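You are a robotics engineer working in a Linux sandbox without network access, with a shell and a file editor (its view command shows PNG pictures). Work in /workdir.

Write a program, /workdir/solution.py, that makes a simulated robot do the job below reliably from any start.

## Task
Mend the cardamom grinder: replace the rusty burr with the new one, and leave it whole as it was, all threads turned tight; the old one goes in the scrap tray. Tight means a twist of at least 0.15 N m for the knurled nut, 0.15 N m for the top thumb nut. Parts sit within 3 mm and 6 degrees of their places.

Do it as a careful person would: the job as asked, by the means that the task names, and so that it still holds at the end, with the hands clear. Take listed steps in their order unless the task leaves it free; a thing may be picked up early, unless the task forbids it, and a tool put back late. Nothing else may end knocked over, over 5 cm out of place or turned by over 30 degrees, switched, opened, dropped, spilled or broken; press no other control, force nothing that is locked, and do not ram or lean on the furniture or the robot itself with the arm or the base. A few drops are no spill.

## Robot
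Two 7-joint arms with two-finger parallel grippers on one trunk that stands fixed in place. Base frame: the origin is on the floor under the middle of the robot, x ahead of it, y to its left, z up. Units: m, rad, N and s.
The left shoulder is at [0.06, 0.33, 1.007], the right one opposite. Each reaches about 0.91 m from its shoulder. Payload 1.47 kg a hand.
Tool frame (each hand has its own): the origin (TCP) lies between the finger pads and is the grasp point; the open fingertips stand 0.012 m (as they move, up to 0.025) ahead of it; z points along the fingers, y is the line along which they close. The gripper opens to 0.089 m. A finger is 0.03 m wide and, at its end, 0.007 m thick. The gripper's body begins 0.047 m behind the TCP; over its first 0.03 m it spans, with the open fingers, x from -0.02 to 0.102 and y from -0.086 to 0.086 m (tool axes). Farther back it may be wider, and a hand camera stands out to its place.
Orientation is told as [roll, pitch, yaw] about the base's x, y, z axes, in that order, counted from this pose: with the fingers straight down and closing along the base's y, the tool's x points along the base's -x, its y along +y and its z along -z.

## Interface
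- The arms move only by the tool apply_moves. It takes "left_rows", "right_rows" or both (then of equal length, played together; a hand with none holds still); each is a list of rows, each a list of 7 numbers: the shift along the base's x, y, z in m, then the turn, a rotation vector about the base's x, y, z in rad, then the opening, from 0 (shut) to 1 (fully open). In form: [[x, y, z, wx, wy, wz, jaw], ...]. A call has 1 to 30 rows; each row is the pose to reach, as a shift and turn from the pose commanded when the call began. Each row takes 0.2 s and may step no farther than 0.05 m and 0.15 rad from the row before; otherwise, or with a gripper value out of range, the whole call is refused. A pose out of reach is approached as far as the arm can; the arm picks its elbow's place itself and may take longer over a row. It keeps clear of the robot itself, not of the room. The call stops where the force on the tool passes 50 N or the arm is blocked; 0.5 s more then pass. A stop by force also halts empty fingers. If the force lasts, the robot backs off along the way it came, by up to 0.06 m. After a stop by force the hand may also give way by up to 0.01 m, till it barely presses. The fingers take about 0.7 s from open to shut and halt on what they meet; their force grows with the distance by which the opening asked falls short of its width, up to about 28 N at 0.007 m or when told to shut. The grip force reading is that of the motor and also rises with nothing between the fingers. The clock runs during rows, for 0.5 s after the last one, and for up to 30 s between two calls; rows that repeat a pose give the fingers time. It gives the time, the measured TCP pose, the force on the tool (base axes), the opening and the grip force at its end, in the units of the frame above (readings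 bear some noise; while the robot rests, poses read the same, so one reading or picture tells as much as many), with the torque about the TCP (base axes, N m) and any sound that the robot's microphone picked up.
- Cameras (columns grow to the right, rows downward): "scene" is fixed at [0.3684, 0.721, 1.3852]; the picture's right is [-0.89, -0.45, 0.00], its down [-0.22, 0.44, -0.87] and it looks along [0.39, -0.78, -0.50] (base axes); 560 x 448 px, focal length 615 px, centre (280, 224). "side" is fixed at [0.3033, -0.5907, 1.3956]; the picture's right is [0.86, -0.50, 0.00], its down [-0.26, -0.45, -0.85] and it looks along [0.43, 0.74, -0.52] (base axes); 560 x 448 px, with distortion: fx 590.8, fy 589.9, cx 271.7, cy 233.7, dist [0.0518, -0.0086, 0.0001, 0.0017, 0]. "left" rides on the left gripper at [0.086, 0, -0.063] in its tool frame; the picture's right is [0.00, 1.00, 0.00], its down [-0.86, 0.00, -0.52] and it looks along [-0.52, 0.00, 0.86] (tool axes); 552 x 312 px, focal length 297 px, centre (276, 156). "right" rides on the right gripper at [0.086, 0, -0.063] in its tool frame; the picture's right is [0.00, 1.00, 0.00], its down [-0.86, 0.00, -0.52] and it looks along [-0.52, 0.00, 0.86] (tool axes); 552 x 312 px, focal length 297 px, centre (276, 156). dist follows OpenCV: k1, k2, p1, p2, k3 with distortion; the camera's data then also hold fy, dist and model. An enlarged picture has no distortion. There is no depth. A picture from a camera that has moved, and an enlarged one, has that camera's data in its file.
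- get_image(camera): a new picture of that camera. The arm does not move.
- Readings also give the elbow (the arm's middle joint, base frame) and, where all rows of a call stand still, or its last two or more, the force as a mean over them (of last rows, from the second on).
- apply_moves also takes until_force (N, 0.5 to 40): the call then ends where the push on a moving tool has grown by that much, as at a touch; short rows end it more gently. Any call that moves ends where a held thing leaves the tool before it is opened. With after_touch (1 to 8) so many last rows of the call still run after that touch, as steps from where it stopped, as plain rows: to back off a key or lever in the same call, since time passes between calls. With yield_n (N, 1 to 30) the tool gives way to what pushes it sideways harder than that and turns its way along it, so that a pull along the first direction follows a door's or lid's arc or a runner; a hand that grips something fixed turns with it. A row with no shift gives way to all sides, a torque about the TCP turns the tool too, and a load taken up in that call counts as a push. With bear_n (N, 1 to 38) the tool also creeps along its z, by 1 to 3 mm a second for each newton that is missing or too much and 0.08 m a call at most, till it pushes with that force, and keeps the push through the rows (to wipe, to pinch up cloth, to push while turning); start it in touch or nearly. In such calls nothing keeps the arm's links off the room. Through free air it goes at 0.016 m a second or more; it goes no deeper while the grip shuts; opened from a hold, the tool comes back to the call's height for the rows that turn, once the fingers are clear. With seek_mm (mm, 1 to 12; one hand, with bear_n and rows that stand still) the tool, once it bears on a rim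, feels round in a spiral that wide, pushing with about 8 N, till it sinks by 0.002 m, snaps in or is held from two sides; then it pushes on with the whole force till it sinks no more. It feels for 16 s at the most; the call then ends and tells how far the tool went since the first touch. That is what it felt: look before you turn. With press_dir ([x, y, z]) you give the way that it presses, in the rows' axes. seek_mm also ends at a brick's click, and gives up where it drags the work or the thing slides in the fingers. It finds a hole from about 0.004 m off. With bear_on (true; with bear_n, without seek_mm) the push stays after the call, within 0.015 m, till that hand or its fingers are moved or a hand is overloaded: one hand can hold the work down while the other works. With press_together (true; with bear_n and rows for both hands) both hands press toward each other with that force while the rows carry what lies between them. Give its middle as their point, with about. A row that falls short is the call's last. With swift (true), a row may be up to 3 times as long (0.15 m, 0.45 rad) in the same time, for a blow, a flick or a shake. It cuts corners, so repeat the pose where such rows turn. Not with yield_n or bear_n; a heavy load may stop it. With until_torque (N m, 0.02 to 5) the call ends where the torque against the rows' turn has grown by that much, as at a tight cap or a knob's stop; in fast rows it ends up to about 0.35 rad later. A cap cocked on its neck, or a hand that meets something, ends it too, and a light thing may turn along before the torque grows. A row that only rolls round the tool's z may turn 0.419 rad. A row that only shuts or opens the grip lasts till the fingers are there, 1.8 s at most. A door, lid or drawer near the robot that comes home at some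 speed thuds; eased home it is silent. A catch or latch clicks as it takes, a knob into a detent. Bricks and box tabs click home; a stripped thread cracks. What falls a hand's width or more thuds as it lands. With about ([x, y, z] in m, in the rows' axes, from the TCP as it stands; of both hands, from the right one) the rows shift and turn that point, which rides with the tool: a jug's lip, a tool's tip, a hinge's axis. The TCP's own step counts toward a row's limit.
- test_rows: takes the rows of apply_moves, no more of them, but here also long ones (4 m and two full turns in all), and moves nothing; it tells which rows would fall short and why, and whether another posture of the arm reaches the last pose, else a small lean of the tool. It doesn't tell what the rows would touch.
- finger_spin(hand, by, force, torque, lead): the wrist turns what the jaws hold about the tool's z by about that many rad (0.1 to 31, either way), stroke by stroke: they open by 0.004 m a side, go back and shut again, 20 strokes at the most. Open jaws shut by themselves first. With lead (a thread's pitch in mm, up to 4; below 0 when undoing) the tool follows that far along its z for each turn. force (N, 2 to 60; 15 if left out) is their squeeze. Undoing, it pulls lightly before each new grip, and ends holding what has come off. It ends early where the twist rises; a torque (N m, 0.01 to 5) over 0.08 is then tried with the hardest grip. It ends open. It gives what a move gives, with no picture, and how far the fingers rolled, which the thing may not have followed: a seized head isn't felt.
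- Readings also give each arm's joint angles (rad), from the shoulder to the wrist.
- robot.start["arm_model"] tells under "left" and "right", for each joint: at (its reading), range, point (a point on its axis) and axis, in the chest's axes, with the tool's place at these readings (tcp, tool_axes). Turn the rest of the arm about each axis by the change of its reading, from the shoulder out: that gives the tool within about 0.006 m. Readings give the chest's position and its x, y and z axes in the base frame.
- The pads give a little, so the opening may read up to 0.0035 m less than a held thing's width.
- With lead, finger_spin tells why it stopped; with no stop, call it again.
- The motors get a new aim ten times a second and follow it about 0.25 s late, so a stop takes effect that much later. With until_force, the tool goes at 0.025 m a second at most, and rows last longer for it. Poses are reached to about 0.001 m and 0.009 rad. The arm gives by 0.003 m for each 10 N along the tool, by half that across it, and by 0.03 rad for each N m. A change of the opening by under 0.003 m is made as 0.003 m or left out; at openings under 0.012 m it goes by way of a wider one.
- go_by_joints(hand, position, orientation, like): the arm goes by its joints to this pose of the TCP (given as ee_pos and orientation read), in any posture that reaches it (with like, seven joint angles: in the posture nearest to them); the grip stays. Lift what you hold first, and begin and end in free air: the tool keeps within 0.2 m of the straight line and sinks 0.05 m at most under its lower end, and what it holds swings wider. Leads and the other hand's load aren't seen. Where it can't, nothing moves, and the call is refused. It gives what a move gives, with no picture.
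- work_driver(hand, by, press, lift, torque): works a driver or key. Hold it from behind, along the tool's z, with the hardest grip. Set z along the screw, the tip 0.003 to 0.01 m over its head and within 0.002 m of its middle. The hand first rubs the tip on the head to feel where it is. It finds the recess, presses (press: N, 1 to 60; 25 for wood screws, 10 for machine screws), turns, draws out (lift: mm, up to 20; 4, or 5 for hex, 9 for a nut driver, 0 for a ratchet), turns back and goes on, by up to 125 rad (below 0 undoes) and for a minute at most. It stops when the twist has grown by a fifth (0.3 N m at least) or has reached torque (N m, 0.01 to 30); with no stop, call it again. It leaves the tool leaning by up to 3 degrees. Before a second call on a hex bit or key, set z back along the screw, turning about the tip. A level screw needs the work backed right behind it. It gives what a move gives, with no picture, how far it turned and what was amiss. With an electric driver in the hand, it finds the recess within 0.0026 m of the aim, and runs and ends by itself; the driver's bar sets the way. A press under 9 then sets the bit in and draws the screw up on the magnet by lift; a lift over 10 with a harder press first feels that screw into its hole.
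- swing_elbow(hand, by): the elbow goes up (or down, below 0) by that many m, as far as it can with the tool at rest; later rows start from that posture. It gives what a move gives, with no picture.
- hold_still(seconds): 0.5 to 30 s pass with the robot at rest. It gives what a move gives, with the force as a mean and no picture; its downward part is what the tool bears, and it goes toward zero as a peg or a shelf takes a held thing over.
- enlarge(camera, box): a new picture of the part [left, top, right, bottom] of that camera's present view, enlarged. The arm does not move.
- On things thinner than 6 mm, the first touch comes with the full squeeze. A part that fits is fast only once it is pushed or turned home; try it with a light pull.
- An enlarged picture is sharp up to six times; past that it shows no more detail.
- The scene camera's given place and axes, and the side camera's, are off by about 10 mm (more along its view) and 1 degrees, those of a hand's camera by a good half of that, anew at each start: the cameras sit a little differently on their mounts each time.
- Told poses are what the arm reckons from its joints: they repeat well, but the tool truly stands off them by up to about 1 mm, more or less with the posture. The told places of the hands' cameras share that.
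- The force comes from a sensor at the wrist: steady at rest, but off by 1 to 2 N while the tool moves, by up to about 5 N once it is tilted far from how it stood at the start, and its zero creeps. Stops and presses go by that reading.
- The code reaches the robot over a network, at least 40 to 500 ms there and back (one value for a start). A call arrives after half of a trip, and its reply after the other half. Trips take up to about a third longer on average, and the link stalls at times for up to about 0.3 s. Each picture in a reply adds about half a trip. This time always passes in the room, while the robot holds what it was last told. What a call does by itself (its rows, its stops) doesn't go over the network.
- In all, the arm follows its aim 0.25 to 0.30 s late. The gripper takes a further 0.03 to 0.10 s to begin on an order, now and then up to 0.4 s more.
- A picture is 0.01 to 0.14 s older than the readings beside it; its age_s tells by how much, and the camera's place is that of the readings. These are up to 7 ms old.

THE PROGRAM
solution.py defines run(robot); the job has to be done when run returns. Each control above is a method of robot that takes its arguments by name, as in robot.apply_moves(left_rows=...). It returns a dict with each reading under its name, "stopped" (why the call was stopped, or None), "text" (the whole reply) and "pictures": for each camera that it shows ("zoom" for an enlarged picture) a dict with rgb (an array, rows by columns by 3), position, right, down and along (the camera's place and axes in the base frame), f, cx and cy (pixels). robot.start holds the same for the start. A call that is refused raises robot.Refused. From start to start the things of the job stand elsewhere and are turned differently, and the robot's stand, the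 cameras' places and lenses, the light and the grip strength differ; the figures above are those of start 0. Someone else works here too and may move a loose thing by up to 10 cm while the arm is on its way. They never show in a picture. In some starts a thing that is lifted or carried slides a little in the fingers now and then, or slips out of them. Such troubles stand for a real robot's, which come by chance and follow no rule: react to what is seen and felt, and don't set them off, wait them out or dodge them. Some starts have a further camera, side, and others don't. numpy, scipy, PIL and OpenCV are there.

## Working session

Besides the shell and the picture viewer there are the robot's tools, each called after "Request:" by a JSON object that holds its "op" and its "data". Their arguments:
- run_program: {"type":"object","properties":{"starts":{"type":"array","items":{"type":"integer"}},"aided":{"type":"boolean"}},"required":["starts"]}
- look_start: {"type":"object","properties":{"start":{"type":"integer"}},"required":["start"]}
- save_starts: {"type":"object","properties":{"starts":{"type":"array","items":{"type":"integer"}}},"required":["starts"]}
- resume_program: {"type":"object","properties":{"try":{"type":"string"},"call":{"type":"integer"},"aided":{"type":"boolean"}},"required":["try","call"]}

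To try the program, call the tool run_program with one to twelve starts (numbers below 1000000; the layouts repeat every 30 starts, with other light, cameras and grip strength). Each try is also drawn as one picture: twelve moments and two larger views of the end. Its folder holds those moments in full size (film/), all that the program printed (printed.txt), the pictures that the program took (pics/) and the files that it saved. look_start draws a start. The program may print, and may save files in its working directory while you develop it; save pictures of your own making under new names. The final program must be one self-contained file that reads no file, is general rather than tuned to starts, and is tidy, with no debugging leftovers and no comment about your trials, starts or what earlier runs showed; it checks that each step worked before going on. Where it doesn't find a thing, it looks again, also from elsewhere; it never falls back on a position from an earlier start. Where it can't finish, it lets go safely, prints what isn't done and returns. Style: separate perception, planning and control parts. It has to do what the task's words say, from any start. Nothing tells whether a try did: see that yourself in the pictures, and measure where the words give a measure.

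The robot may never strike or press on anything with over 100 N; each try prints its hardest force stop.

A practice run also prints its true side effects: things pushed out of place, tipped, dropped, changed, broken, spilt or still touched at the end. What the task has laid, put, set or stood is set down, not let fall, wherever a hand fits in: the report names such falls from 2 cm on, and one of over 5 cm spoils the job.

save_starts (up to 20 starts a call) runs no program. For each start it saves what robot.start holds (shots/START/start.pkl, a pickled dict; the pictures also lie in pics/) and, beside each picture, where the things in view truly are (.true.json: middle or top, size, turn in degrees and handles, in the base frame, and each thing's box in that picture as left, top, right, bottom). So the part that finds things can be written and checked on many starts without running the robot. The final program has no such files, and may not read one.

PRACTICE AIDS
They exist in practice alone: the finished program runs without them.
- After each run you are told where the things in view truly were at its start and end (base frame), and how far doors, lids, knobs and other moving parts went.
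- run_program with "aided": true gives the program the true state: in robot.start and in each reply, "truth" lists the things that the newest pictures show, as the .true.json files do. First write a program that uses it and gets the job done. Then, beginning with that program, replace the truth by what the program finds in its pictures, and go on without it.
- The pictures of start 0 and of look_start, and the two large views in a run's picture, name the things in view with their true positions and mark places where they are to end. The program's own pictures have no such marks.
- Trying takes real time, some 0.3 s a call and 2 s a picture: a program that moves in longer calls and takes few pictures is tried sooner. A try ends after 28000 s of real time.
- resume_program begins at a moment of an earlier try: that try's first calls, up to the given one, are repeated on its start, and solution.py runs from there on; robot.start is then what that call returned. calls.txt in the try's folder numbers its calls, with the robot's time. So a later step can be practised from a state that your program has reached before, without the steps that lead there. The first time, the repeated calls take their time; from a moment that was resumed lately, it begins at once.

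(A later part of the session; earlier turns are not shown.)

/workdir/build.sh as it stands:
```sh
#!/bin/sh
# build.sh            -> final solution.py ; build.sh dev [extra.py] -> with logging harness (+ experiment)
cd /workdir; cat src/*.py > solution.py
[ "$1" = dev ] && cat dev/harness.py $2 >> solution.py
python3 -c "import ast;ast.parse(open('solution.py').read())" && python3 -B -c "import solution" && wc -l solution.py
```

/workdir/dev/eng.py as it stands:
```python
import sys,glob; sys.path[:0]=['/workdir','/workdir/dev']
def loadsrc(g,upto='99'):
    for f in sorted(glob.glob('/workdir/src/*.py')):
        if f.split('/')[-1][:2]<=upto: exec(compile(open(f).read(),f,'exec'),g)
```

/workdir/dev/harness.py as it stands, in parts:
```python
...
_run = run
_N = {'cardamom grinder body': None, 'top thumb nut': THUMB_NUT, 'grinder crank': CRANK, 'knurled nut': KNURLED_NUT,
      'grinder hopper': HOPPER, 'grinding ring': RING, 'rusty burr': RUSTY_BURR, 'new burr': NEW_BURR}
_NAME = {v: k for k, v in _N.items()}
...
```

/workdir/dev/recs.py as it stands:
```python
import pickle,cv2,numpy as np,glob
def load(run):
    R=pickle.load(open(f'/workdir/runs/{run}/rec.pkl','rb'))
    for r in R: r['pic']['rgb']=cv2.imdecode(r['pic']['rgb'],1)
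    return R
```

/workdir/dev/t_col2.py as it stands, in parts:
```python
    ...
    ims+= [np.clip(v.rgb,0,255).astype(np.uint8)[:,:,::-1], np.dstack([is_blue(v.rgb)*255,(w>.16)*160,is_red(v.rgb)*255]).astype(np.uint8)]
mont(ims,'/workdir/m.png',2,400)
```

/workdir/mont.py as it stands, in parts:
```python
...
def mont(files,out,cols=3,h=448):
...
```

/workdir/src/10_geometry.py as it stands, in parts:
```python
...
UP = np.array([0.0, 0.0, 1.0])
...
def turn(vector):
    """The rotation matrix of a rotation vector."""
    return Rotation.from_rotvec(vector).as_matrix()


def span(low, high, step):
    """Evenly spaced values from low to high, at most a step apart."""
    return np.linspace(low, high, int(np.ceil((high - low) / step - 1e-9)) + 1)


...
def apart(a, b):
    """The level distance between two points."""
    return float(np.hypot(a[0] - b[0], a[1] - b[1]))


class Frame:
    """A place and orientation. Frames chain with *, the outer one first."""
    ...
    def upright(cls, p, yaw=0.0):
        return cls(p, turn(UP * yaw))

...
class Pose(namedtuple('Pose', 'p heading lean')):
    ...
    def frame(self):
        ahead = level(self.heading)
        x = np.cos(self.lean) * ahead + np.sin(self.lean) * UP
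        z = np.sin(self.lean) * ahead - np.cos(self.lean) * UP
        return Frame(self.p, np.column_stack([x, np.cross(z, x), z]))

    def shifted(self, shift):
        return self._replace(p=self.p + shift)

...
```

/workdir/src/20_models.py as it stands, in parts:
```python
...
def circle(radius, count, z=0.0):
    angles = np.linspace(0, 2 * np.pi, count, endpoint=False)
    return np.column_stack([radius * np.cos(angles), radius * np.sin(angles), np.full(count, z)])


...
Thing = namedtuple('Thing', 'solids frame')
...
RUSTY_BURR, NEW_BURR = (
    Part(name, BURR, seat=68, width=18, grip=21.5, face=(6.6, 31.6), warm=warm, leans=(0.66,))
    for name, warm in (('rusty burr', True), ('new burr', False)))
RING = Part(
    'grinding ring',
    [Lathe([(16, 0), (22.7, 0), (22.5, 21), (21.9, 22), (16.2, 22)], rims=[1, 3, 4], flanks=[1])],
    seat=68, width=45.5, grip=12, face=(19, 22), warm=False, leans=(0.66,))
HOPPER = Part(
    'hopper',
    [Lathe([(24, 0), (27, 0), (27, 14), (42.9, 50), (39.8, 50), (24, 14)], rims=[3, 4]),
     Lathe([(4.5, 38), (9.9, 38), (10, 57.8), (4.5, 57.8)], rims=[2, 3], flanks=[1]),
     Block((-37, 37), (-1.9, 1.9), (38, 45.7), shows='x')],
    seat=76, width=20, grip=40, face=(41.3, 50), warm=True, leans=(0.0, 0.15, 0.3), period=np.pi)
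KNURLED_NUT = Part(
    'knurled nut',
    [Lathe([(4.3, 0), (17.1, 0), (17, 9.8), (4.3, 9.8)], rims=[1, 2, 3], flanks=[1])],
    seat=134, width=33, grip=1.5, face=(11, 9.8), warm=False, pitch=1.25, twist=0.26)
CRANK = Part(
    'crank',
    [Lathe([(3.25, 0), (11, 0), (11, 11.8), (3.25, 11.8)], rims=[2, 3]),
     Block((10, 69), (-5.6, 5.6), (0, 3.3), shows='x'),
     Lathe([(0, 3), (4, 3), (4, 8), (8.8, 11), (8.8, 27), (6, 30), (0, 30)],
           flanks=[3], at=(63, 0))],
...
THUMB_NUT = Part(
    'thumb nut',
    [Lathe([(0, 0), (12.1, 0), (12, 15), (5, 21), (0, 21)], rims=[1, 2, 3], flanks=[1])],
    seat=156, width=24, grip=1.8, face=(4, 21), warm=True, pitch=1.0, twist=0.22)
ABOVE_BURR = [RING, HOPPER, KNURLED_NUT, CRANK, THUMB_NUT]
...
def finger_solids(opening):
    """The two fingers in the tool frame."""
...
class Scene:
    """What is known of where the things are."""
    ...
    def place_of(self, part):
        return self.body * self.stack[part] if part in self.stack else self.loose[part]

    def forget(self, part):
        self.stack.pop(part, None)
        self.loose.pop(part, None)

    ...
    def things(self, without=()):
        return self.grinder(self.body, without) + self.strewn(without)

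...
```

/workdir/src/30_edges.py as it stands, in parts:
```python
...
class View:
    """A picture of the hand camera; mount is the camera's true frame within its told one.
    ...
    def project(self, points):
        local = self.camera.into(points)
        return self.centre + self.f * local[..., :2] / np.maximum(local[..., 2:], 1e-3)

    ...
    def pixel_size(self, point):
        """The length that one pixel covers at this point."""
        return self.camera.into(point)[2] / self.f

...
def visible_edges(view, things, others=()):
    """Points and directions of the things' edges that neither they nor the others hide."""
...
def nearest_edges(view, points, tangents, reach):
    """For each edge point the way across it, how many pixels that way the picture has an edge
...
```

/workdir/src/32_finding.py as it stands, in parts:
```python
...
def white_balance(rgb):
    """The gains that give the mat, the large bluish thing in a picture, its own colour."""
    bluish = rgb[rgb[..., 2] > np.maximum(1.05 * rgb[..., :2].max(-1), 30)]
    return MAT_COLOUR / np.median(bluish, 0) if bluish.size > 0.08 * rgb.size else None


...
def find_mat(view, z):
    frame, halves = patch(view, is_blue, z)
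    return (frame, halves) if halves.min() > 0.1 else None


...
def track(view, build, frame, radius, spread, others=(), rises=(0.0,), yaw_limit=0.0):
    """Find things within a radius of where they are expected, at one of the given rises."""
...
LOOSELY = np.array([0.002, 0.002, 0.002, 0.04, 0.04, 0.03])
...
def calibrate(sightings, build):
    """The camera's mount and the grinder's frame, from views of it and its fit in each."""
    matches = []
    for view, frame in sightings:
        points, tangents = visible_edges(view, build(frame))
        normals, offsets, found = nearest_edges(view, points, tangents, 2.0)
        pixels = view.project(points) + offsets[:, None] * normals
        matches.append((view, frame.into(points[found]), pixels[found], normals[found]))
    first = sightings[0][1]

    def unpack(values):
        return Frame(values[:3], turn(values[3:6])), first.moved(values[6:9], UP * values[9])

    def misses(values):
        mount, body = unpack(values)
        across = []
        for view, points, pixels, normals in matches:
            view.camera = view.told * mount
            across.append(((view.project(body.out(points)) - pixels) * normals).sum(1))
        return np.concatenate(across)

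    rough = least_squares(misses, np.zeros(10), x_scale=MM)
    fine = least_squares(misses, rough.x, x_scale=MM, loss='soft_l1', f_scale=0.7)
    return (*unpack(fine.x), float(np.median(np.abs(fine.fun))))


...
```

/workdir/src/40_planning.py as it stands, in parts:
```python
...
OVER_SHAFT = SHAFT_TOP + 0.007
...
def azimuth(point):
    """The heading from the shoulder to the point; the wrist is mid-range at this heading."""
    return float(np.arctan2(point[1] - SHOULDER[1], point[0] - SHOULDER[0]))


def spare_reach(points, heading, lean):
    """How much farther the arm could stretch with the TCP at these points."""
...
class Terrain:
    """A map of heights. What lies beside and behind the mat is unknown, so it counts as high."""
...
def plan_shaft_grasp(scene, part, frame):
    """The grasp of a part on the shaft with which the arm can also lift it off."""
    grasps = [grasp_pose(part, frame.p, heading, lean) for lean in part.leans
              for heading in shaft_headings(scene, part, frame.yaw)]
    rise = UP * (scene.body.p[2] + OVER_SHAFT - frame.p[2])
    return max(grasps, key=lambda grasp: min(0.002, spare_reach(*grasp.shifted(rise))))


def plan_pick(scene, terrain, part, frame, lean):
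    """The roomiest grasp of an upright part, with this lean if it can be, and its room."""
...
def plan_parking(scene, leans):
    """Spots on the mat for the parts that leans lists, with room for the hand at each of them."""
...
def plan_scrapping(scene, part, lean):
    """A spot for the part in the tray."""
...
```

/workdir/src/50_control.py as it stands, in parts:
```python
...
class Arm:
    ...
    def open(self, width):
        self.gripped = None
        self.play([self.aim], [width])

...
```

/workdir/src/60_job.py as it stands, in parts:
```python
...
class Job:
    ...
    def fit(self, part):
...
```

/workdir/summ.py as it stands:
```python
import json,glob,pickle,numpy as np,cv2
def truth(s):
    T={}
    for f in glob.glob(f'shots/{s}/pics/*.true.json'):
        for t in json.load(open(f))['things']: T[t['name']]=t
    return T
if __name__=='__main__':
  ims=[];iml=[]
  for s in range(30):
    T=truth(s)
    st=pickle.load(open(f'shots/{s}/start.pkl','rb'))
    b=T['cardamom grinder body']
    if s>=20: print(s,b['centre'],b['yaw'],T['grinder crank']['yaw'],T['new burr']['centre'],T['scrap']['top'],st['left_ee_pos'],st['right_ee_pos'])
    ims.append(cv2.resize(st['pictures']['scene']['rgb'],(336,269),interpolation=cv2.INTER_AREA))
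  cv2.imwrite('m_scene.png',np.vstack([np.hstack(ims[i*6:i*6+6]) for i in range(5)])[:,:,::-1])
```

```bash
cd /workdir && for s in 1 2 3 4 5 8 10 16 19 21 26 27; do echo == $s $(grep -E 'mount|find_loose|find_grinder' runs/012_start$s/log.txt | tr -s ' ' | tr '\n' ' ') $(tail -n 2 runs/012_start$s/log.txt| cut -c1-40 | tr -s ' '|tr '\n' ' ') $(grep ' mat ' runs/012_start$s/log.txt | sed 's/\(\.[0-9]\{3\}\)[0-9]*/\1/g'); done; grep -h cpu= runs/012_start*/log.txt | grep -o 'cpu=.*' | sort | uniq -c
```

```text
== 1 find_grinder sup=0.78 n=692 mount [ 1.6 1.9 -5.6] [-0.01 -0.09 -0.58] miss 0.27 find_loose sup=1.00 n=59 ~ body e=[-0.8 -0.8 -0.5] yaw=-59 ~ new burr e=[-1.4 -1. 0.3] yaw mat [0.700 0.051 0.736] 90.059 [0.269 0.149] tray [ 0.709 -0.110 0.736] 169.749
== 2 find_grinder sup=0.76 n=672 mount [-0.6 -3.2 -0.7] [ 0.58 0.69 -0.42] miss 0.71 find_loose sup=1.00 n=59 ~ body e=[ 0.1 0.3 -0.4] yaw=-12 ~ new burr e=[-1. -0. 0.4] yaw mat [0.703 0.079 0.736] 90.601 [0.269 0.149] tray [ 0.673 -0.117 0.736] 178.888
== 3 find_grinder sup=0.75 n=670 mount [ 5.7 1.6 -14.4] [-0.03 -0.1 -0.18] miss 0.33 find_loose sup=1.00 n=59 ~ body e=[ 0.8 -0.4 -0.2] yaw=-69 ~ new burr e=[ 1.6 -0.8 0.6] yaw mat [0.647 0.129 0.736] 89.910 [0.268 0.149] tray [0.692 0.030 0.736] 176.332
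== 4 find_grinder sup=0.83 n=666 mount [-0.8 4.7 2.8] [-0.13 0.4 0.43] miss 0.42 find_loose sup=1.00 n=59 ~ body e=[ 1. -1.5 0.2] yaw=-10 ~ new burr e=[ 1.4 -1.1 1. ] yaw mat [0.718 0.113 0.737] 90.410 [0.269 0.149] tray [ 0.721 -0.054 0.737] 163.436
== 5 find_grinder sup=0.74 n=680 mount [-4.6 4.7 -6.5] [ 0.05 -0.3 0.41] miss 0.45 find_loose sup=0.90 n=59 ~ body e=[ 1.6 -0.5 -0.9] yaw=-75 ~ new burr e=[ 1.6 0.8 -0.1] yaw mat [0.665 0.016 0.736] 86.634 [0.269 0.149] tray [ 0.606 -0.135 0.736] 106.285
== 8 find_grinder sup=0.75 n=677 mount [-5.5 4.6 1.7] [-0.46 -0.77 -0.05] miss 0.61 find_loose sup=1.00 n=59 ~ body e=[ 3.2 -0.2 -0.1] yaw=-55 ~ new burr e=[ 3.8 -0.7 0.7] yaw mat [0.703 0.058 0.736] 90.197 [0.269 0.150] tray [ 0.758 -0.128 0.736] 0.248
== 10 find_grinder sup=0.75 n=679 mount [ 1. 1.9 -10.1] [-0.47 0.13 -0.28] miss 0.6 find_loose sup=1.00 n=59 ~ body e=[3.4 2.2 0.5] yaw=134.9/ ~ new burr e=[3.8 3. 1.4] yaw=0. mat [0.677 0.020 0.737] 88.740 [0.269 0.150] tray [ 0.704 -0.105 0.737] 31.502
== 16 find_grinder sup=0.76 n=668 mount [-5. -4.2 1.2] [ 0.49 -0.24 0.34] miss 0.62 find_loose sup=1.00 n=59 ~ body e=[-2. -0.3 -1.9] yaw=-10 ~ new burr e=[ 0. -0.8 -1.1] yaw mat [0.718 0.109 0.735] 92.964 [0.269 0.150] tray [ 0.782 -0.075 0.735] 3.019
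== 19 find_grinder sup=0.79 n=669 mount [ 1.4 -0.8 2.7] [0.15 0.08 0.38] miss 0.38 find_loose sup=1.00 n=59 ~ body e=[ 0.2 1.5 -1.8] yaw=-92 ~ new burr e=[ 0. 0.9 -1. ] yaw mat [0.639 0.211 0.735] 89.803 [0.269 0.149] tray [0.693 0.022 0.735] 179.629
== 21 find_grinder sup=0.71 n=670 mount [ 0.1 -1.7 -9.1] [ 0.19 0.37 -0.47] miss 0.48 find_loose sup=0.97 n=59 ~ body e=[-1.1 0.7 -1.7] yaw=-10 ~ new burr e=[-0.1 1.2 -0.8] yaw mat [0.693 0.063 0.735] 88.142 [0.269 0.150] tray [ 0.741 -0.125 0.735] 178.039
== 26 find_grinder sup=0.73 n=688 mount [-2.4 6.1 -8.6] [-0.23 -0.2 0.1 ] miss 0.5 find_loose sup=0.98 n=59 ~ body e=[1.6 1.1 1. ] yaw=-108.4 ~ new burr e=[2.3 0.6 1.8] yaw=-0 mat [0.656 0.113 0.738 ] 91.689 [0.269 0.150] tray [ 0.661 -0.030 0.738 ] 179.999
== 27 find_grinder sup=0.77 n=708 mount [ 4.4 -0.1 -3.7] [ 0.28 -0.28 0.19] miss 0.52 find_loose sup=1.00 n=59 ~ body e=[ 0.2 -3.8 -1. ] yaw=89. ~ new burr e=[ 0. -3.3 -0.2] yaw mat [0.646 0.104 0.736 ] 87.561 [0.269 0.149] tray [ 0.693 -0.085 0.736 ] 177.459
     10 cpu=0.8
      2 cpu=0.9
```

```bash
cd /workdir && cat > dev/dims.py <<'EOF'
from eng import *; loadsrc(globals(),'40')
from recs import load; from mont import mont; import pickle,sys
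np.set_printoptions(suppress=True,precision=2,linewidth=170)
PARTS={'top thumb nut':THUMB_NUT,'grinder crank':CRANK,'knurled nut':KNURLED_NUT,'grinder hopper':HOPPER,'grinding ring':RING,'rusty burr':RUSTY_BURR,'new burr':NEW_BURR}
BYNAME={p.name:p for p in PARTS.values()}
def tframe(T,n):
    t=T[n]; c=np.array(t['centre'],float); y=np.radians(t['yaw'])
    if n=='cardamom grinder body': c[2]=0.737; return Frame.upright(c,y)
    R=turn(UP*y)
    if n=='grinder crank':
        R=R@turn([0,np.radians(t['tilt']),0]); return Frame(c-R@[0.0305,0,0.015],R)
    return Frame(c-UP*PARTS[n].height/2,R)
def mosaic(R,i):
    t=[R[i+k]['pic'] for k in range(4)]
    return {**t[0],'rgb':np.vstack([np.hstack([t[0]['rgb'],t[1]['rgb']]),np.hstack([t[2]['rgb'],t[3]['rgb']])])}
def scene_of(r):
    sc=Scene(); F=lambda x:x and Frame(*x)
    sc.body,sc.mat,sc.tray,sc.mat_halves=F(r['body']),F(r['mat']),F(r['tray']),r['halves']
    sc.stack={BYNAME[n]:F(f) for n,f in r['stack'].items()}; sc.loose={BYNAME[n]:F(f) for n,f in r['loose'].items()}
    return sc
def view_of(R,i,whole=False):
    r=R[i]; v=View(mosaic(R,i) if whole else r['pic'],Frame(*r['mount']),white_balance(mosaic(R,0)['rgb']))
    v.in_the_way=[Thing(finger_solids(r['w']),v.tool)]
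    return v
def overlay(view,things,others=(),k=2,tag=''):
    im=cv2.resize(((np.clip(view.rgb/255,0,1)**.7)*255).astype(np.uint8)[:,:,::-1],None,fx=k,fy=k,interpolation=cv2.INTER_CUBIC)
    if things:
        P,Tn=visible_edges(view,things,others); n,o,f=nearest_edges(view,P,Tn,2.)
        for u,ok in zip(view.project(P),f&(abs(o)<1.3)): cv2.circle(im,tuple(int(x) for x in np.clip((u+.5)*k*8-4,-1e5,1e5)),10,(0,255,0) if ok else (0,0,255),-1,cv2.LINE_AA,3)
    cv2.putText(im,tag,(3,22),0,.8,(0,255,255),2); return im
EOF
cat > dev/t_cal.py <<'EOF'
from dims import *
for s in (1,2,8,10,16,27):
    R=load(f'012_start{s}'); sc=scene_of(R[7]); tb=tframe(R[7]['T'],'cardamom grinder body')
    S=[]
    for i in range(4,8):
        v=view_of(R,i); fit=track(v,sc.grinder,sc.body,.02,LOOSELY*[1,1,2,.3,.3,1],rises=span(-.024,.024,.006)); S.append((v,fit.frame))
    m,b,miss=calibrate(S,sc.grinder)
    print(s,'mount',m.p*1000,'err',(b.p-tb.p)*1000,miss, [R[i]['pic'].get('age_s') for i in range(4,8)])
    for v,f in S:
        v.camera=v.told*m; fit=track(v,sc.grinder,b,.004,[.003]*3+[.02]*3)
        print('    ',(fit.frame.p+fit.frame.R[:,2]*.12-b.p-UP*.12)*1000,np.degrees(Rotation.from_matrix(fit.frame.R@b.R.T).as_rotvec()),round(fit.support,2), 'px',round(v.pixel_size(b.p+UP*.12)*1000,2))
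print(R[4]['pic'].keys())
EOF
cd dev && python3 t_cal.py; cat ../runs/012_start27/log.txt | cut -c1-170
```

```text
1 mount [ 1.55  1.9  -5.59] err [-0.16 -0.89 -0.5 ] 0.2689464912478491 [0.032, 0.032, 0.034, 0.047]
     [-0.02 -0.01  0.28] [-0.02  0.02 -0.06] 0.93 px 0.55
     [ 0.09 -0.11 -0.04] [-0.02 -0.05 -0.08] 0.9 px 0.55
     [-0.12 -0.11 -0.07] [-0.07  0.09 -0.01] 0.88 px 0.55
     [ 0.03  0.16 -0.2 ] [-0.09  0.23  0.04] 0.91 px 0.54
2 mount [-0.57 -3.18 -0.73] err [ 0.38  1.86 -0.41] 0.7088677065728276 [0.03, 0.038, 0.02, 0.034]
     [ 0.93 -2.15  0.96] [-0.87 -0.29  0.2 ] 0.96 px 0.55
     [ 0.94 -2.54 -0.09] [-0.83 -0.28  0.17] 0.9 px 0.54
     [ 0.71 -2.09  0.49] [-1.18 -0.11  0.06] 0.84 px 0.55
     [ 0.71 -2.28  0.31] [-0.95 -0.76  0.08] 0.85 px 0.54
8 mount [-5.52  4.56  1.75] err [ 2.41 -1.32 -0.14] 0.6210090450625422 [0.082, 0.107, 0.108, 0.101]
     [-0.83  2.19 -0.13] [ 0.75  0.18 -0.16] 0.87 px 0.54
     [-0.71  2.32  0.07] [ 0.94  0.03 -0.  ] 0.92 px 0.55
     [-0.99  2.25 -0.13] [ 1.47  0.23 -0.07] 0.9 px 0.53
     [-0.82  2.51 -0.01] [1.14 0.71 0.13] 0.89 px 0.55
10 mount [  0.94   1.87 -10.12] err [2.42 0.78 0.54] 0.5834069929958576 [0.109, 0.096, 0.095, 0.091]
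     [-2.19  0.18 -0.33] [-0.04  0.48 -0.28] 0.9 px 0.56
     [-1.89  0.17  0.36] [ 0.1   0.35 -0.47] 0.88 px 0.56
     [-2.03 -0.39 -0.25] [ 0.38  1.31 -0.28] 0.87 px 0.55
     [-2.57  0.12 -0.24] [-0.31  1.34 -0.52] 0.9 px 0.54
16 mount [-5.   -4.16  1.21] err [-2.02  1.2  -1.92] 0.6119522130278459 [0.036, 0.04, 0.032, 0.034]
     [2.23 0.84 1.03] [ 0.1  -0.54 -0.09] 0.94 px 0.53
     [2.2  0.91 0.07] [ 0.34 -0.6   0.26] 0.89 px 0.54
     [ 2.2   0.92 -0.21] [ 0.31 -1.21  0.15] 0.83 px 0.54
     [ 2.44  1.16 -0.35] [ 1.01 -1.12  0.14] 0.83 px 0.56
27 mount [ 4.37  0.   -3.7 ] err [ 0.4  -2.68 -0.94] 0.5027575393936181 [0.035, 0.018, 0.042, 0.026]
     [0.94 0.92 0.64] [ 0.15 -0.39  0.09] 0.95 px 0.55
     [ 0.94  1.07 -0.04] [ 0.24 -0.49  0.13] 0.89 px 0.55
     [ 0.93  1.07 -0.14] [ 0.14 -0.59  0.21] 0.86 px 0.55
     [ 1.13  1.07 -0.21] [ 0.53 -0.64  0.21] 0.86 px 0.54
dict_keys(['position', 'right', 'down', 'along', 'f', 'cx', 'cy', 'age_s', 'rgb'])
1 t=3.1 get_bearings>clear_other_arm r0 p=[0.4229, 0.1863, 1.0662] q7=-2.176 F=[0.0, -0.1, 0.1] Mz=0.0 w=0.0887 right joints allow a turn about the tool's z of: [5.585, -
2 t=7.2 get_bearings>overviews>unfold r0 p=[0.584, 0.0704, 1.2423] q7=0.583 F=[-0.6, 0.2, 0.5] Mz=0.03 w=0.0887 
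3 pic0 get_bearings>overviews
4 pic1 get_bearings>overviews
5 pic2 get_bearings>overviews
6 pic3 get_bearings>overviews
      track sup=0.77 n=708
      track sup=0.19 n=669
      track sup=0.17 n=716
      track sup=0.18 n=691
      track sup=0.75 n=708
      find_grinder sup=0.77 n=708
      ~ body  e=[-2.6 -2.2 -3.3] yaw=89.9/-90.0 tilt=0.4/0 
      ~ rusty burr stack e=[-2.2 -1.8 -2.5] yaw=89.9/-90.0 tilt=0.4/0 [ 0.  0. 68.]
      ~ grinding ring stack e=[-2.2 -1.8 -3.3] yaw=89.9/-90.0 tilt=0.4/0 [ 0.  0. 68.]
      ~ hopper stack e=[-2.1 -1.7 -3.3] yaw=89.9/-90.0 tilt=0.4/0 [ 0.  0. 76.]
      ~ knurled nut stack e=[-1.9 -1.5 -3.3] yaw=89.9/-90.0 tilt=0.4/0 [  0.   0. 134.]
      ~ crank stack e=[13.3 55.1 -3.5] yaw=89.9/-120.0 tilt=0.4/0 [  0.   0. 144.]
      ~ thumb nut stack e=[-1.7 -1.4 -2.8] yaw=89.9/-90.0 tilt=0.4/0 [  0.   0. 156.]
7 t=12.6 get_bearings>calibrate_camera r6 p=[0.6134, 0.096, 0.9804] q7=-0.049 F=[-0.2, 0.2, 0.1] Mz=0.04 w=0.0887 cpu=0.8
8 pic4 get_bearings>calibrate_camera
      track sup=0.85 n=590
      ~ body  e=[ 1.   0.2 -3.8] yaw=89.8/-90.0 tilt=0.0/0 
      ~ hopper stack e=[ 1.   0.2 -3.8] yaw=89.7/-90.0 tilt=0.0/0 [ 0.  0. 76.]
      ~ crank stack e=[ 0.9 -0.3 -3.8] yaw=-119.7/-120.0 tilt=0.0/0 [  0.   0. 144.]
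9 t=16.0 get_bearings>calibrate_camera r6 p=[0.5955, 0.1056, 0.97] q7=-0.031 F=[-0.3, -0.1, 0.3] Mz=0.0 w=0.0887 a glass[0.65, 0.455, 0.764]y-90t0 
10 pic5 get_bearings>calibrate_camera
      track sup=0.89 n=571
11 t=18.5 get_bearings>calibrate_camera r6 p=[0.595, 0.1053, 0.969] q7=1.986 F=[-0.3, 0.1, 0.3] Mz=0.01 w=0.0887 
12 pic6 get_bearings>calibrate_camera
      track sup=0.87 n=644
13 t=22.1 get_bearings>calibrate_camera r11 p=[0.5948, 0.1048, 0.9698] q7=-2.068 F=[-0.2, -0.2, 0.2] Mz=0.02 w=0.0887 
14 pic7 get_bearings>calibrate_camera
      track sup=0.87 n=609
      mount [ 4.4 -0.1 -3.7] [ 0.28 -0.28  0.19] miss 0.52
      track sup=0.90 n=699
      find_loose sup=1.00 n=59
      mat [0.6469 0.1043 0.736 ] 87.56144714355469 [0.2694 0.1498] tray [ 0.6934 -0.0856  0.736 ] 177.45974731445312
The grinder is mended.
      ~ body  e=[ 0.2 -3.8 -1. ] yaw=89.6/-90.0 tilt=0.0/0 
      ~ new burr  e=[ 0.  -3.3 -0.2] yaw=-0.0/164.0 tilt=0.0/0 
```

```bash
cd /workdir && python3 - <<'EOF'
p='src/32_finding.py'; s=open(p).read()
s=s.replace("    first = sightings[0][1]\n","    first = Frame.upright(sightings[0][1].p, sightings[0][1].yaw)\n")
open(p,'w').write(s)
EOF
cd dev && sed -i 's/for s in (1,2,8,10,16,27)/for s in (2,8,10,16,19,21,26,27)/' t_cal.py && python3 t_cal.py
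```

```text
2 mount [-1.45 -2.14 -0.67] err [ 1.22 -0.4  -0.02] 0.28036663178837945 [0.03, 0.038, 0.02, 0.034]
     [0.02 0.01 0.26] [-0.08 -0.05 -0.06] 0.96 px 0.55
     [-0.   -0.05 -0.23] [ 0.04 -0.06  0.06] 0.9 px 0.53
     [-0.14  0.07  0.22] [ 0.17  0.16 -0.05] 0.84 px 0.56
     [ 0.1   0.1  -0.09] [ 0.11 -0.08 -0.03] 0.85 px 0.54
8 mount [-4.7   3.49  1.91] err [ 1.56  1.04 -0.45] 0.2780406452912668 [0.082, 0.107, 0.108, 0.101]
     [ 0.07 -0.08  0.37] [-0.04 -0.03 -0.01] 0.87 px 0.54
     [ 0.14 -0.11  0.05] [ 0.08 -0.18 -0.01] 0.91 px 0.55
     [-0.07 -0.11 -0.21] [ 0.08 -0.05 -0.07] 0.9 px 0.53
     [0.02 0.15 0.02] [ 0.07 -0.01  0.14] 0.89 px 0.55
10 mount [ 0.42  0.16 -9.73] err [0.17 0.84 0.02] 0.4336405563122102 [0.109, 0.096, 0.095, 0.091]
     [0.04 0.01 0.36] [-0.11 -0.11  0.03] 0.9 px 0.56
     [0.3  0.21 0.23] [ 0.1  -0.25 -0.08] 0.87 px 0.56
     [ 0.19 -0.46 -0.12] [-0.03  0.14  0.05] 0.85 px 0.55
     [-0.21  0.09 -0.26] [-0.05  0.04 -0.13] 0.9 px 0.54
16 mount [-3.79 -2.7   0.87] err [ 0.15  2.13 -1.5 ] 0.4114555980413199 [0.036, 0.04, 0.032, 0.034]
     [0.04 0.01 0.59] [-0.17  0.05 -0.04] 0.94 px 0.53
     [ 0.06 -0.13  0.34] [ 0.03 -0.01  0.06] 0.89 px 0.54
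     [ 0.07 -0.08 -0.38] [ 0.13  0.18 -0.01] 0.83 px 0.54
     [ 0.26  0.15 -0.39] [ 0.08 -0.02 -0.06] 0.84 px 0.56
19 mount [ 1.22 -0.07  2.59] err [ 0.63  0.78 -1.55] 0.3156719046676945 [0.032, 0.032, 0.025, 0.026]
     [ 0.01 -0.04  0.19] [ 0.11  0.04 -0.03] 0.95 px 0.55
     [-0.11 -0.03 -0.07] [ 0.01 -0.02 -0.02] 0.88 px 0.54
     [ 0.06  0.03 -0.25] [0.1  0.06 0.03] 0.88 px 0.55
     [ 0.1  -0.06 -0.06] [ 0.11  0.05 -0.06] 0.9 px 0.54
21 mount [-0.37 -1.17 -9.11] err [-1.11  0.37 -1.45] 0.4208462353855841 [0.085, 0.084, 0.07, 0.068]
     [0.05 0.04 0.26] [-0.14  0.04 -0.08] 0.93 px 0.55
     [ 0.19 -0.07  0.15] [ 0.07 -0.17 -0.07] 0.89 px 0.55
     [ 0.01 -0.33 -0.41] [0.17 0.04 0.1 ] 0.81 px 0.55
     [-0.12  0.07  0.13] [ 0.13 -0.04  0.04] 0.83 px 0.55
26 mount [-2.04  5.08 -8.4 ] err [0.08 1.34 0.71] 0.43611781369339386 [0.018, 0.015, 0.035, 0.045]
     [ 0.04 -0.04  0.46] [-0.01 -0.2  -0.03] 0.94 px 0.54
     [ 0.19 -0.07  0.17] [-0.1  -0.09  0.09] 0.88 px 0.57
     [-0.06 -0.13 -0.23] [-0.01  0.01  0.04] 0.82 px 0.54
     [0.02 0.07 0.04] [ 0.1  -0.07 -0.03] 0.82 px 0.55
27 mount [ 5.    0.26 -3.76] err [ 1.35 -1.64 -0.89] 0.3875793240280721 [0.035, 0.018, 0.042, 0.026]
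     [ 0.05 -0.    0.6 ] [-0.2  -0.06  0.02] 0.95 px 0.55
     [-0.02 -0.09  0.03] [-0.18 -0.14 -0.05] 0.89 px 0.55
     [ 0.02 -0.   -0.15] [-0.31 -0.03  0.04] 0.86 px 0.55
     [ 0.13  0.   -0.15] [-0.09 -0.21  0.03] 0.87 px 0.55
dict_keys(['position', 'right', 'down', 'along', 'f', 'cx', 'cy', 'age_s', 'rgb'])
```

```bash
cd /workdir && cat dev/t_plan.py; python3 - <<'EOF'
from summ import truth
print([s for s in range(30) if 'blue work board' in truth(s)])
import glob
print(truth(0).keys())
EOF
cat > dev/layouts.py <<'EOF'
from dims import *
import os; os.chdir('/workdir')
from summ import truth
MATS={0:(.705,.061,-92),1:(.702,.053,-90),2:(.705,.08,-89),3:(.646,.131,-90),4:(.718,.116,-90),5:(.664,.017,-93),8:(.7,.06,-90),10:(.674,.018,-91),16:(.721,.111,-87),19:(.64,.211,-90),21:(.695,.063,-92),22:(.721,.072,-92),26:(.654,.114,-88),27:(.647,.109,-93)}
def layout(s):
    T=truth(s); sc=Scene(); sc.body=tframe(T,'cardamom grinder body')
    if s in MATS: x,y,a=MATS[s]
    else:
        st=pickle.load(open(f'shots/{s}/start.pkl','rb'))['pictures']['scene']
        g=white_balance(st['rgb']); v=View(st,Frame(),1 if g is None else g); m,h=find_mat(v,.737)
        fit=track(v,sc.grinder,sc.body,.04,[.003]*3+[.01]*3); d=sc.body.p-fit.frame.p
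        x,y,a=m.p[0]+d[0],m.p[1]+d[1],np.degrees(m.yaw)
        if __name__=='__main__': print(s,m.p,h,d,a)
    sc.mat=Frame.upright((x,y,.737),np.radians(a)); sc.mat_halves=np.array([.269,.149])
    t=T['scrap']; sc.tray=Frame.upright((*t['top'][:2],.737),np.radians(t['yaw']+90))
    sc.loose[NEW_BURR]=tframe(T,'new burr'); sc.stack[CRANK]=Frame.upright(UP*CRANK.seat,np.radians(-30))
    return sc
if __name__=='__main__':
    np.set_printoptions(precision=3)
    for s in range(30): layout(s)
EOF
cd dev; python3 layouts.py
```

```text
import sys,time; sys.path[:0]=['/workdir','/workdir/dev']
from aided import *; from summ import truth
import json,glob
class R: pass
for i,m in {0:([0.705,0.061,0.731],-92),1:([0.702,0.053,0.731],-90),5:([0.664,0.018,0.731],-93),23:([0.659,0.101,0.731],-88)}.items():
    T=truth(i); T['blue work board']=dict(name='blue work board',centre=m[0],yaw=m[1]); r=R(); r.start=dict(truth=list(T.values())); j=Job(r); t=time.time()
    o=j.plan_spots(); print(i,time.time()-t,o and {k[-6:]:(np.round(v.p[:2],2).tolist(),round(float(v.heading),1)) for k,v in o.items()})
[27, 28]
dict_keys(['cardamom grinder body', 'new burr', 'grinding ring', 'grinder hopper', 'grinder crank', 'knurled nut', 'top thumb nut', 'rusty burr', 'scrap'])
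6 [0.62  0.242 0.737] [0.263 0.145] [ 0.026 -0.01   0.008] 88.15091705322266
7 [0.645 0.111 0.737] [0.271 0.15 ] [ 0.011  0.006 -0.   ] 87.30401611328125
9 [0.678 0.11  0.737] [0.27 0.15] [-0.009  0.004  0.002] 93.52737832069398
11 [0.719 0.157 0.737] [0.266 0.148] [-0.009  0.01   0.007] 91.18445146083832
12 [0.724 0.076 0.737] [0.271 0.152] [ 0.002  0.019 -0.   ] 89.7881088256836
13 [0.664 0.026 0.737] [0.27  0.152] [ 0.004 -0.002 -0.002] 92.02937412261963
14 [0.68  0.098 0.737] [0.271 0.153] [-0.01   0.008 -0.002] 87.76644897460938
15 [0.698 0.161 0.737] [0.255 0.15 ] [ 0.008 -0.018  0.   ] 86.35700225830078
17 [0.689 0.199 0.737] [0.262 0.147] [ 0.008 -0.021  0.009] 88.0824966430664
18 [0.708 0.202 0.737] [0.264 0.148] [ 0.007 -0.018  0.004] 89.57991790771486
20 [0.657 0.027 0.737] [0.272 0.151] [ 0.012 -0.007  0.   ] 90.3133502304554
23 [0.673 0.113 0.737] [0.263 0.147] [-0.018 -0.005  0.01 ] 92.68481206893921
24 [0.656 0.118 0.737] [0.274 0.152] [-0.007 -0.006 -0.003] 93.48045682907104
25 [0.662 0.063 0.737] [0.266 0.149] [-0.01  -0.008  0.005] 88.70733642578125
28 [0.634 0.102 0.737] [0.261 0.15 ] [ 0.015 -0.004  0.002] 88.44410705566406
29 [0.703 0.153 0.737] [0.264 0.149] [ 0.015 -0.03   0.005] 88.64727020263672
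```

```bash
cd /workdir && cat > dev/t_plan.py <<'EOF'
from layouts import *
import time
def wl(sc,p): return plan_shaft_grasp(sc,p,sc.place_of(p))
ims=[]
for s in range(30):
    sc=layout(s); t=time.time()
    G={p:wl(sc,p) for p in [RUSTY_BURR,*ABOVE_BURR]}
    sp=[round(1000*spare_reach(*g.shifted(UP*(OVER_SHAFT-p.seat)))) for p,g in G.items()]
    leans={p:G[p].lean for p in ABOVE_BURR}
    spots=plan_parking(sc,leans); t=time.time()-t
    scr=plan_scrapping(sc,RUSTY_BURR,.66)
    if spots:
        for p,x in spots.items(): sc.forget(p); sc.loose[p]=Frame.upright(*x)
    sc.forget(RUSTY_BURR)
    g,room=plan_pick(sc,Terrain(sc,sc.things(without=[NEW_BURR])),NEW_BURR,sc.loose[NEW_BURR],.66)
    print(s,'spare',sp,'hopper lean',leans[HOPPER],'park',spots and [round(apart(x.foot,sc.body.p),2) for x in spots.values()],'%.1fs'%t,'scrap',scr and round(apart(scr.foot,sc.tray.p),3),'pick',g and (g.lean,round(g.heading-azimuth(g.p),2)),room)
    T=Terrain(sc,sc.things()); h=T.heights[170:390,110:450][::-1,::-1]
    im=cv2.applyColorMap(np.clip((h-.72)*1400,0,255).astype(np.uint8),cv2.COLORMAP_TURBO); cv2.putText(im,str(s),(3,18),0,.6,(255,255,255),2); ims.append(im)
mont(ims,'/workdir/m.png',5,220)
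EOF
cd dev; python3 t_plan.py
```

```text
0 spare [158, 159, 6, 3, 3, 3] hopper lean 0.15 park [0.13, 0.12, 0.14, 0.14, 0.18] 0.4s scrap 0.0 pick (0.66, 0.0) 0.014
1 spare [205, 207, 37, 50, 50, 50] hopper lean 0.0 park [0.11, 0.12, 0.15, 0.13, 0.14] 0.5s scrap 0.0 pick (0.25, 0.0) 0.014
2 spare [203, 204, 35, 47, 47, 47] hopper lean 0.0 park [0.1, 0.11, 0.12, 0.11, 0.13] 0.9s scrap 0.0 pick (0.66, -0.26) 0.014
3 spare [209, 211, 41, 54, 54, 54] hopper lean 0.0 park [0.14, 0.13, 0.17, 0.13, 0.23] 0.4s scrap 0.0 pick (0.66, 0.0) 0.014
4 spare [200, 201, 32, 45, 45, 45] hopper lean 0.0 park [0.11, 0.12, 0.17, 0.17, 0.19] 0.6s scrap 0.0 pick (0.25, 0.0) 0.014
5 spare [160, 161, 15, 5, 5, 5] hopper lean 0.15 park [0.14, 0.12, 0.14, 0.14, 0.14] 0.4s scrap 0.0 pick (0.66, -0.0) 0.014
6 spare [212, 214, 44, 57, 57, 57] hopper lean 0.0 park [0.14, 0.13, 0.19, 0.15, 0.14] 0.4s scrap 0.0 pick (0.66, 0.0) 0.014
7 spare [261, 262, 90, 104, 104, 104] hopper lean 0.0 park [0.12, 0.13, 0.26, 0.13, 0.12] 0.4s scrap 0.0 pick (0.66, 0.0) 0.014
8 spare [191, 192, 23, 36, 35, 35] hopper lean 0.0 park [0.12, 0.12, 0.15, 0.14, 0.22] 0.4s scrap 0.0 pick (0.66, 0.0) 0.014
9 spare [194, 195, 26, 39, 39, 39] hopper lean 0.0 park [0.11, 0.12, 0.28, 0.14, 0.21] 0.4s scrap 0.0 pick (0.66, -0.0) 0.014
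10 spare [190, 192, 23, 35, 35, 35] hopper lean 0.0 park [0.11, 0.12, 0.13, 0.13, 0.13] 0.6s scrap 0.0 pick (0.66, 0.0) 0.014
11 spare [209, 210, 40, 53, 53, 53] hopper lean 0.0 park [0.11, 0.13, 0.3, 0.14, 0.12] 0.4s scrap 0.0 pick (0.66, 0.0) 0.014
12 spare [201, 203, 33, 46, 46, 46] hopper lean 0.0 park [0.11, 0.12, 0.15, 0.14, 0.15] 0.5s scrap 0.0 pick (0.66, 0.26) 0.014
13 spare [201, 202, 33, 45, 45, 45] hopper lean 0.0 park [0.1, 0.11, 0.16, 0.14, 0.14] 0.8s scrap 0.0 pick (0.66, 0.0) 0.014
14 spare [224, 225, 55, 68, 68, 68] hopper lean 0.0 park [0.11, 0.12, 0.16, 0.12, 0.18] 0.6s scrap 0.0 pick (0.66, 0.0) 0.014
15 spare [226, 228, 57, 70, 70, 70] hopper lean 0.0 park [0.1, 0.13, 0.19, 0.12, 0.17] 0.5s scrap 0.0 pick (0.66, 0.0) 0.014
16 spare [179, 180, 12, 24, 24, 24] hopper lean 0.0 park [0.11, 0.12, 0.15, 0.16, 0.19] 0.5s scrap 0.0 pick (0.66, 0.0) 0.014
17 spare [213, 214, 45, 58, 57, 57] hopper lean 0.0 park [0.11, 0.13, 0.13, 0.12, 0.13] 0.7s scrap 0.0 pick (0.66, 0.0) 0.014
18 spare [200, 201, 32, 45, 44, 44] hopper lean 0.0 park [0.12, 0.13, 0.14, 0.15, 0.14] 0.4s scrap 0.0 pick (0.66, -0.0) 0.014
19 spare [231, 233, 62, 76, 75, 75] hopper lean 0.0 park [0.13, 0.14, 0.25, 0.13, 0.18] 0.8s scrap 0.0 pick (0.66, -0.53) 0.014
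20 spare [211, 212, 43, 55, 55, 55] hopper lean 0.0 park [0.1, 0.12, 0.13, 0.13, 0.13] 0.5s scrap 0.0 pick (0.66, 0.0) 0.014
21 spare [213, 214, 45, 57, 57, 57] hopper lean 0.0 park [0.11, 0.14, 0.2, 0.14, 0.15] 0.6s scrap 0.0 pick (0.66, 0.79) 0.014
22 spare [198, 199, 30, 42, 42, 42] hopper lean 0.0 park [0.11, 0.12, 0.2, 0.16, 0.19] 0.8s scrap 0.0 pick (0.66, -0.0) 0.014
23 spare [255, 256, 84, 98, 98, 98] hopper lean 0.0 park [0.12, 0.13, 0.16, 0.17, 0.19] 0.4s scrap 0.0 pick (0.66, 1.05) 0.014
24 spare [247, 248, 77, 91, 90, 90] hopper lean 0.0 park [0.12, 0.13, 0.2, 0.19, 0.12] 0.6s scrap 0.0 pick (0.66, 0.79) 0.014
25 spare [220, 221, 51, 64, 64, 64] hopper lean 0.0 park [0.12, 0.12, 0.19, 0.14, 0.19] 0.5s scrap 0.0 pick (0.66, 0.0) 0.014
26 spare [261, 263, 91, 105, 105, 105] hopper lean 0.0 park [0.11, 0.12, 0.15, 0.13, 0.16] 0.7s scrap 0.0 pick (0.66, 0.53) 0.014
27 spare [248, 250, 78, 92, 92, 92] hopper lean 0.0 park [0.12, 0.13, 0.15, 0.19, 0.16] 0.4s scrap 0.0 pick (0.66, -1.32) 0.014
28 spare [254, 256, 84, 98, 98, 98] hopper lean 0.0 park [0.11, 0.13, 0.14, 0.14, 0.14] 0.4s scrap 0.0 pick (0.66, 0.26) 0.014
29 spare [210, 212, 42, 55, 55, 55] hopper lean 0.0 park [0.11, 0.12, 0.16, 0.18, 0.23] 0.6s scrap 0.0 pick (0.66, 0.0) 0.014
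```

View /workdir/m.png

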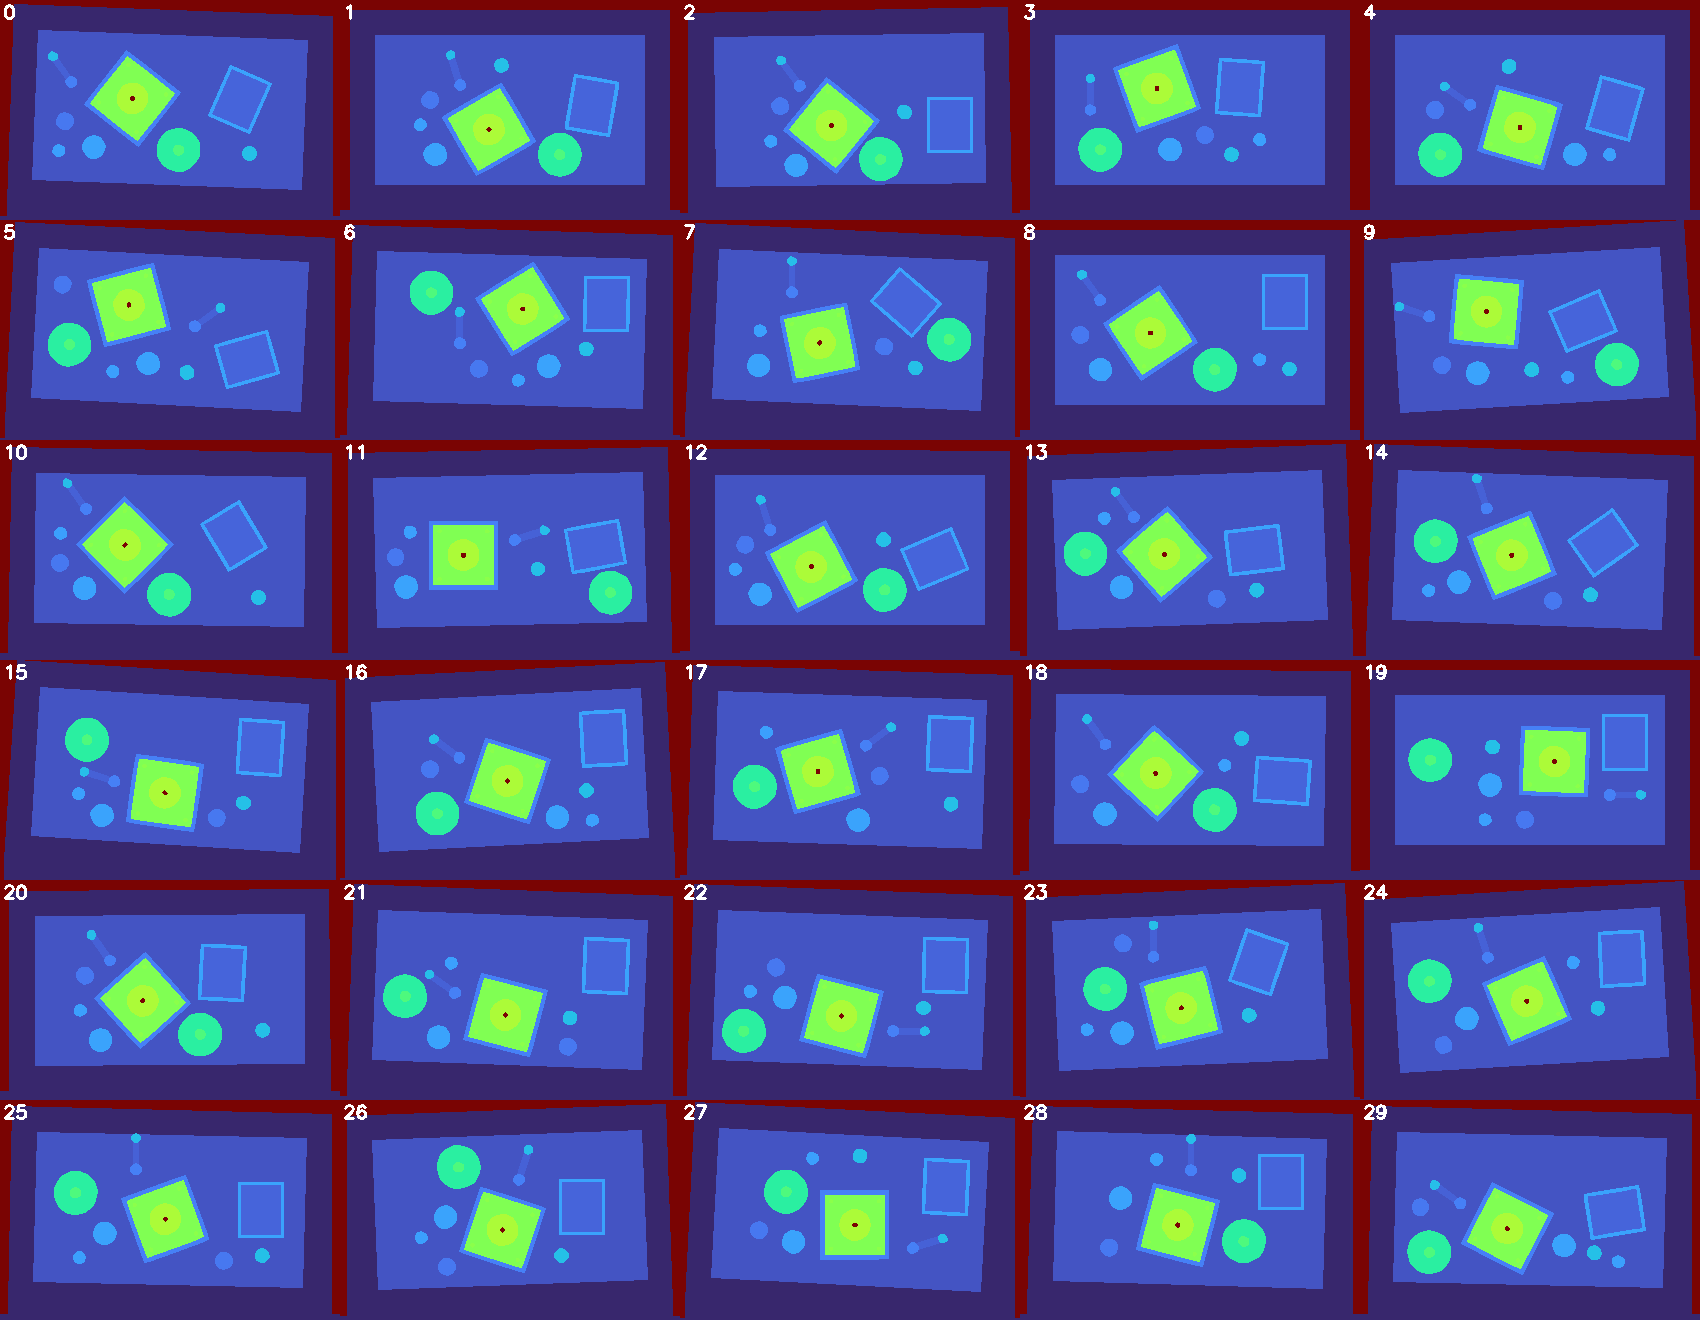

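```bash
cd /workdir && ./build.sh dev
```

```text
1734 solution.py
```

Request:
{"op": "run_program", "data": {"starts": [1], "aided": true}}

```text
start 1: the program ran to its end; ended at 172 s after 93 calls; force stops 0; side effects: cm hopper is still touched; cm crank is still touched; picture: runs/013_start1/film.png
truly, at the start (base frame, m): cardamom grinder body middle [0.663, 0.095, 0.82], turned -60.0 degrees; new burr middle [0.791, 0.07, 0.752], turned 70.0 degrees; grinding ring middle [0.663, 0.095, 0.816], turned -60.0 degrees; grinder hopper middle [0.663, 0.095, 0.842], turned -60.0 degrees; grinder crank middle [0.663, 0.065, 0.896], turned -90.0 degrees; knurled nut middle [0.663, 0.095, 0.876], turned -60.0 degrees; top thumb nut middle [0.663, 0.095, 0.903], turned -60.0 degrees; rusty burr middle [0.663, 0.095, 0.82], turned -60.0 degrees; scrap top [0.711, -0.111, 0.741], turned -100.0 degrees
truly, at the end (base frame, m): cardamom grinder body middle [0.664, 0.095, 0.82], turned -60.0 degrees; new burr middle [0.791, 0.07, 0.752], turned 70.0 degrees; grinding ring middle [0.663, 0.095, 0.816], turned -60.0 degrees; grinder hopper middle [0.664, 0.095, 0.842], turned -60.0 degrees; grinder crank middle [0.791, 0.14, 0.773], turned 18.0 degrees; knurled nut middle [0.664, 0.095, 0.876], turned -59.0 degrees; top thumb nut middle [0.662, 0.231, 0.747], turned 86.0 degrees; rusty burr middle [0.663, 0.095, 0.82], turned -60.0 degrees; scrap top [0.711, -0.111, 0.741], turned -100.0 degrees; blue work board middle [0.702, 0.053, 0.731], turned -90.0 degrees; scrap tray middle [0.711, -0.111, 0.748], turned -100.0 degrees; grinder leaflet middle [1.013, 0.03, 0.858], turned -87.0 degrees; carrier stem middle [0.795, 0.4, 0.82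], turned -90.0 degrees; stem block middle [0.795, 0.4, 0.745], turned -90.0 degrees; small tea glass middle [0.7, 0.405, 0.764], turned -90.0 degrees; carrying ring middle [0.883, 0.403, 0.751], turned -90.0 degrees
Trouble with the crank: the arm does not reach that far.
Stopped: the thumb nut is not to be seen.
Stopped: the arm does not reach that far.
Not done: remove the crank, remove the knurled nut, remove the hopper, remove the grinding ring, scrap the rust =172.4
```

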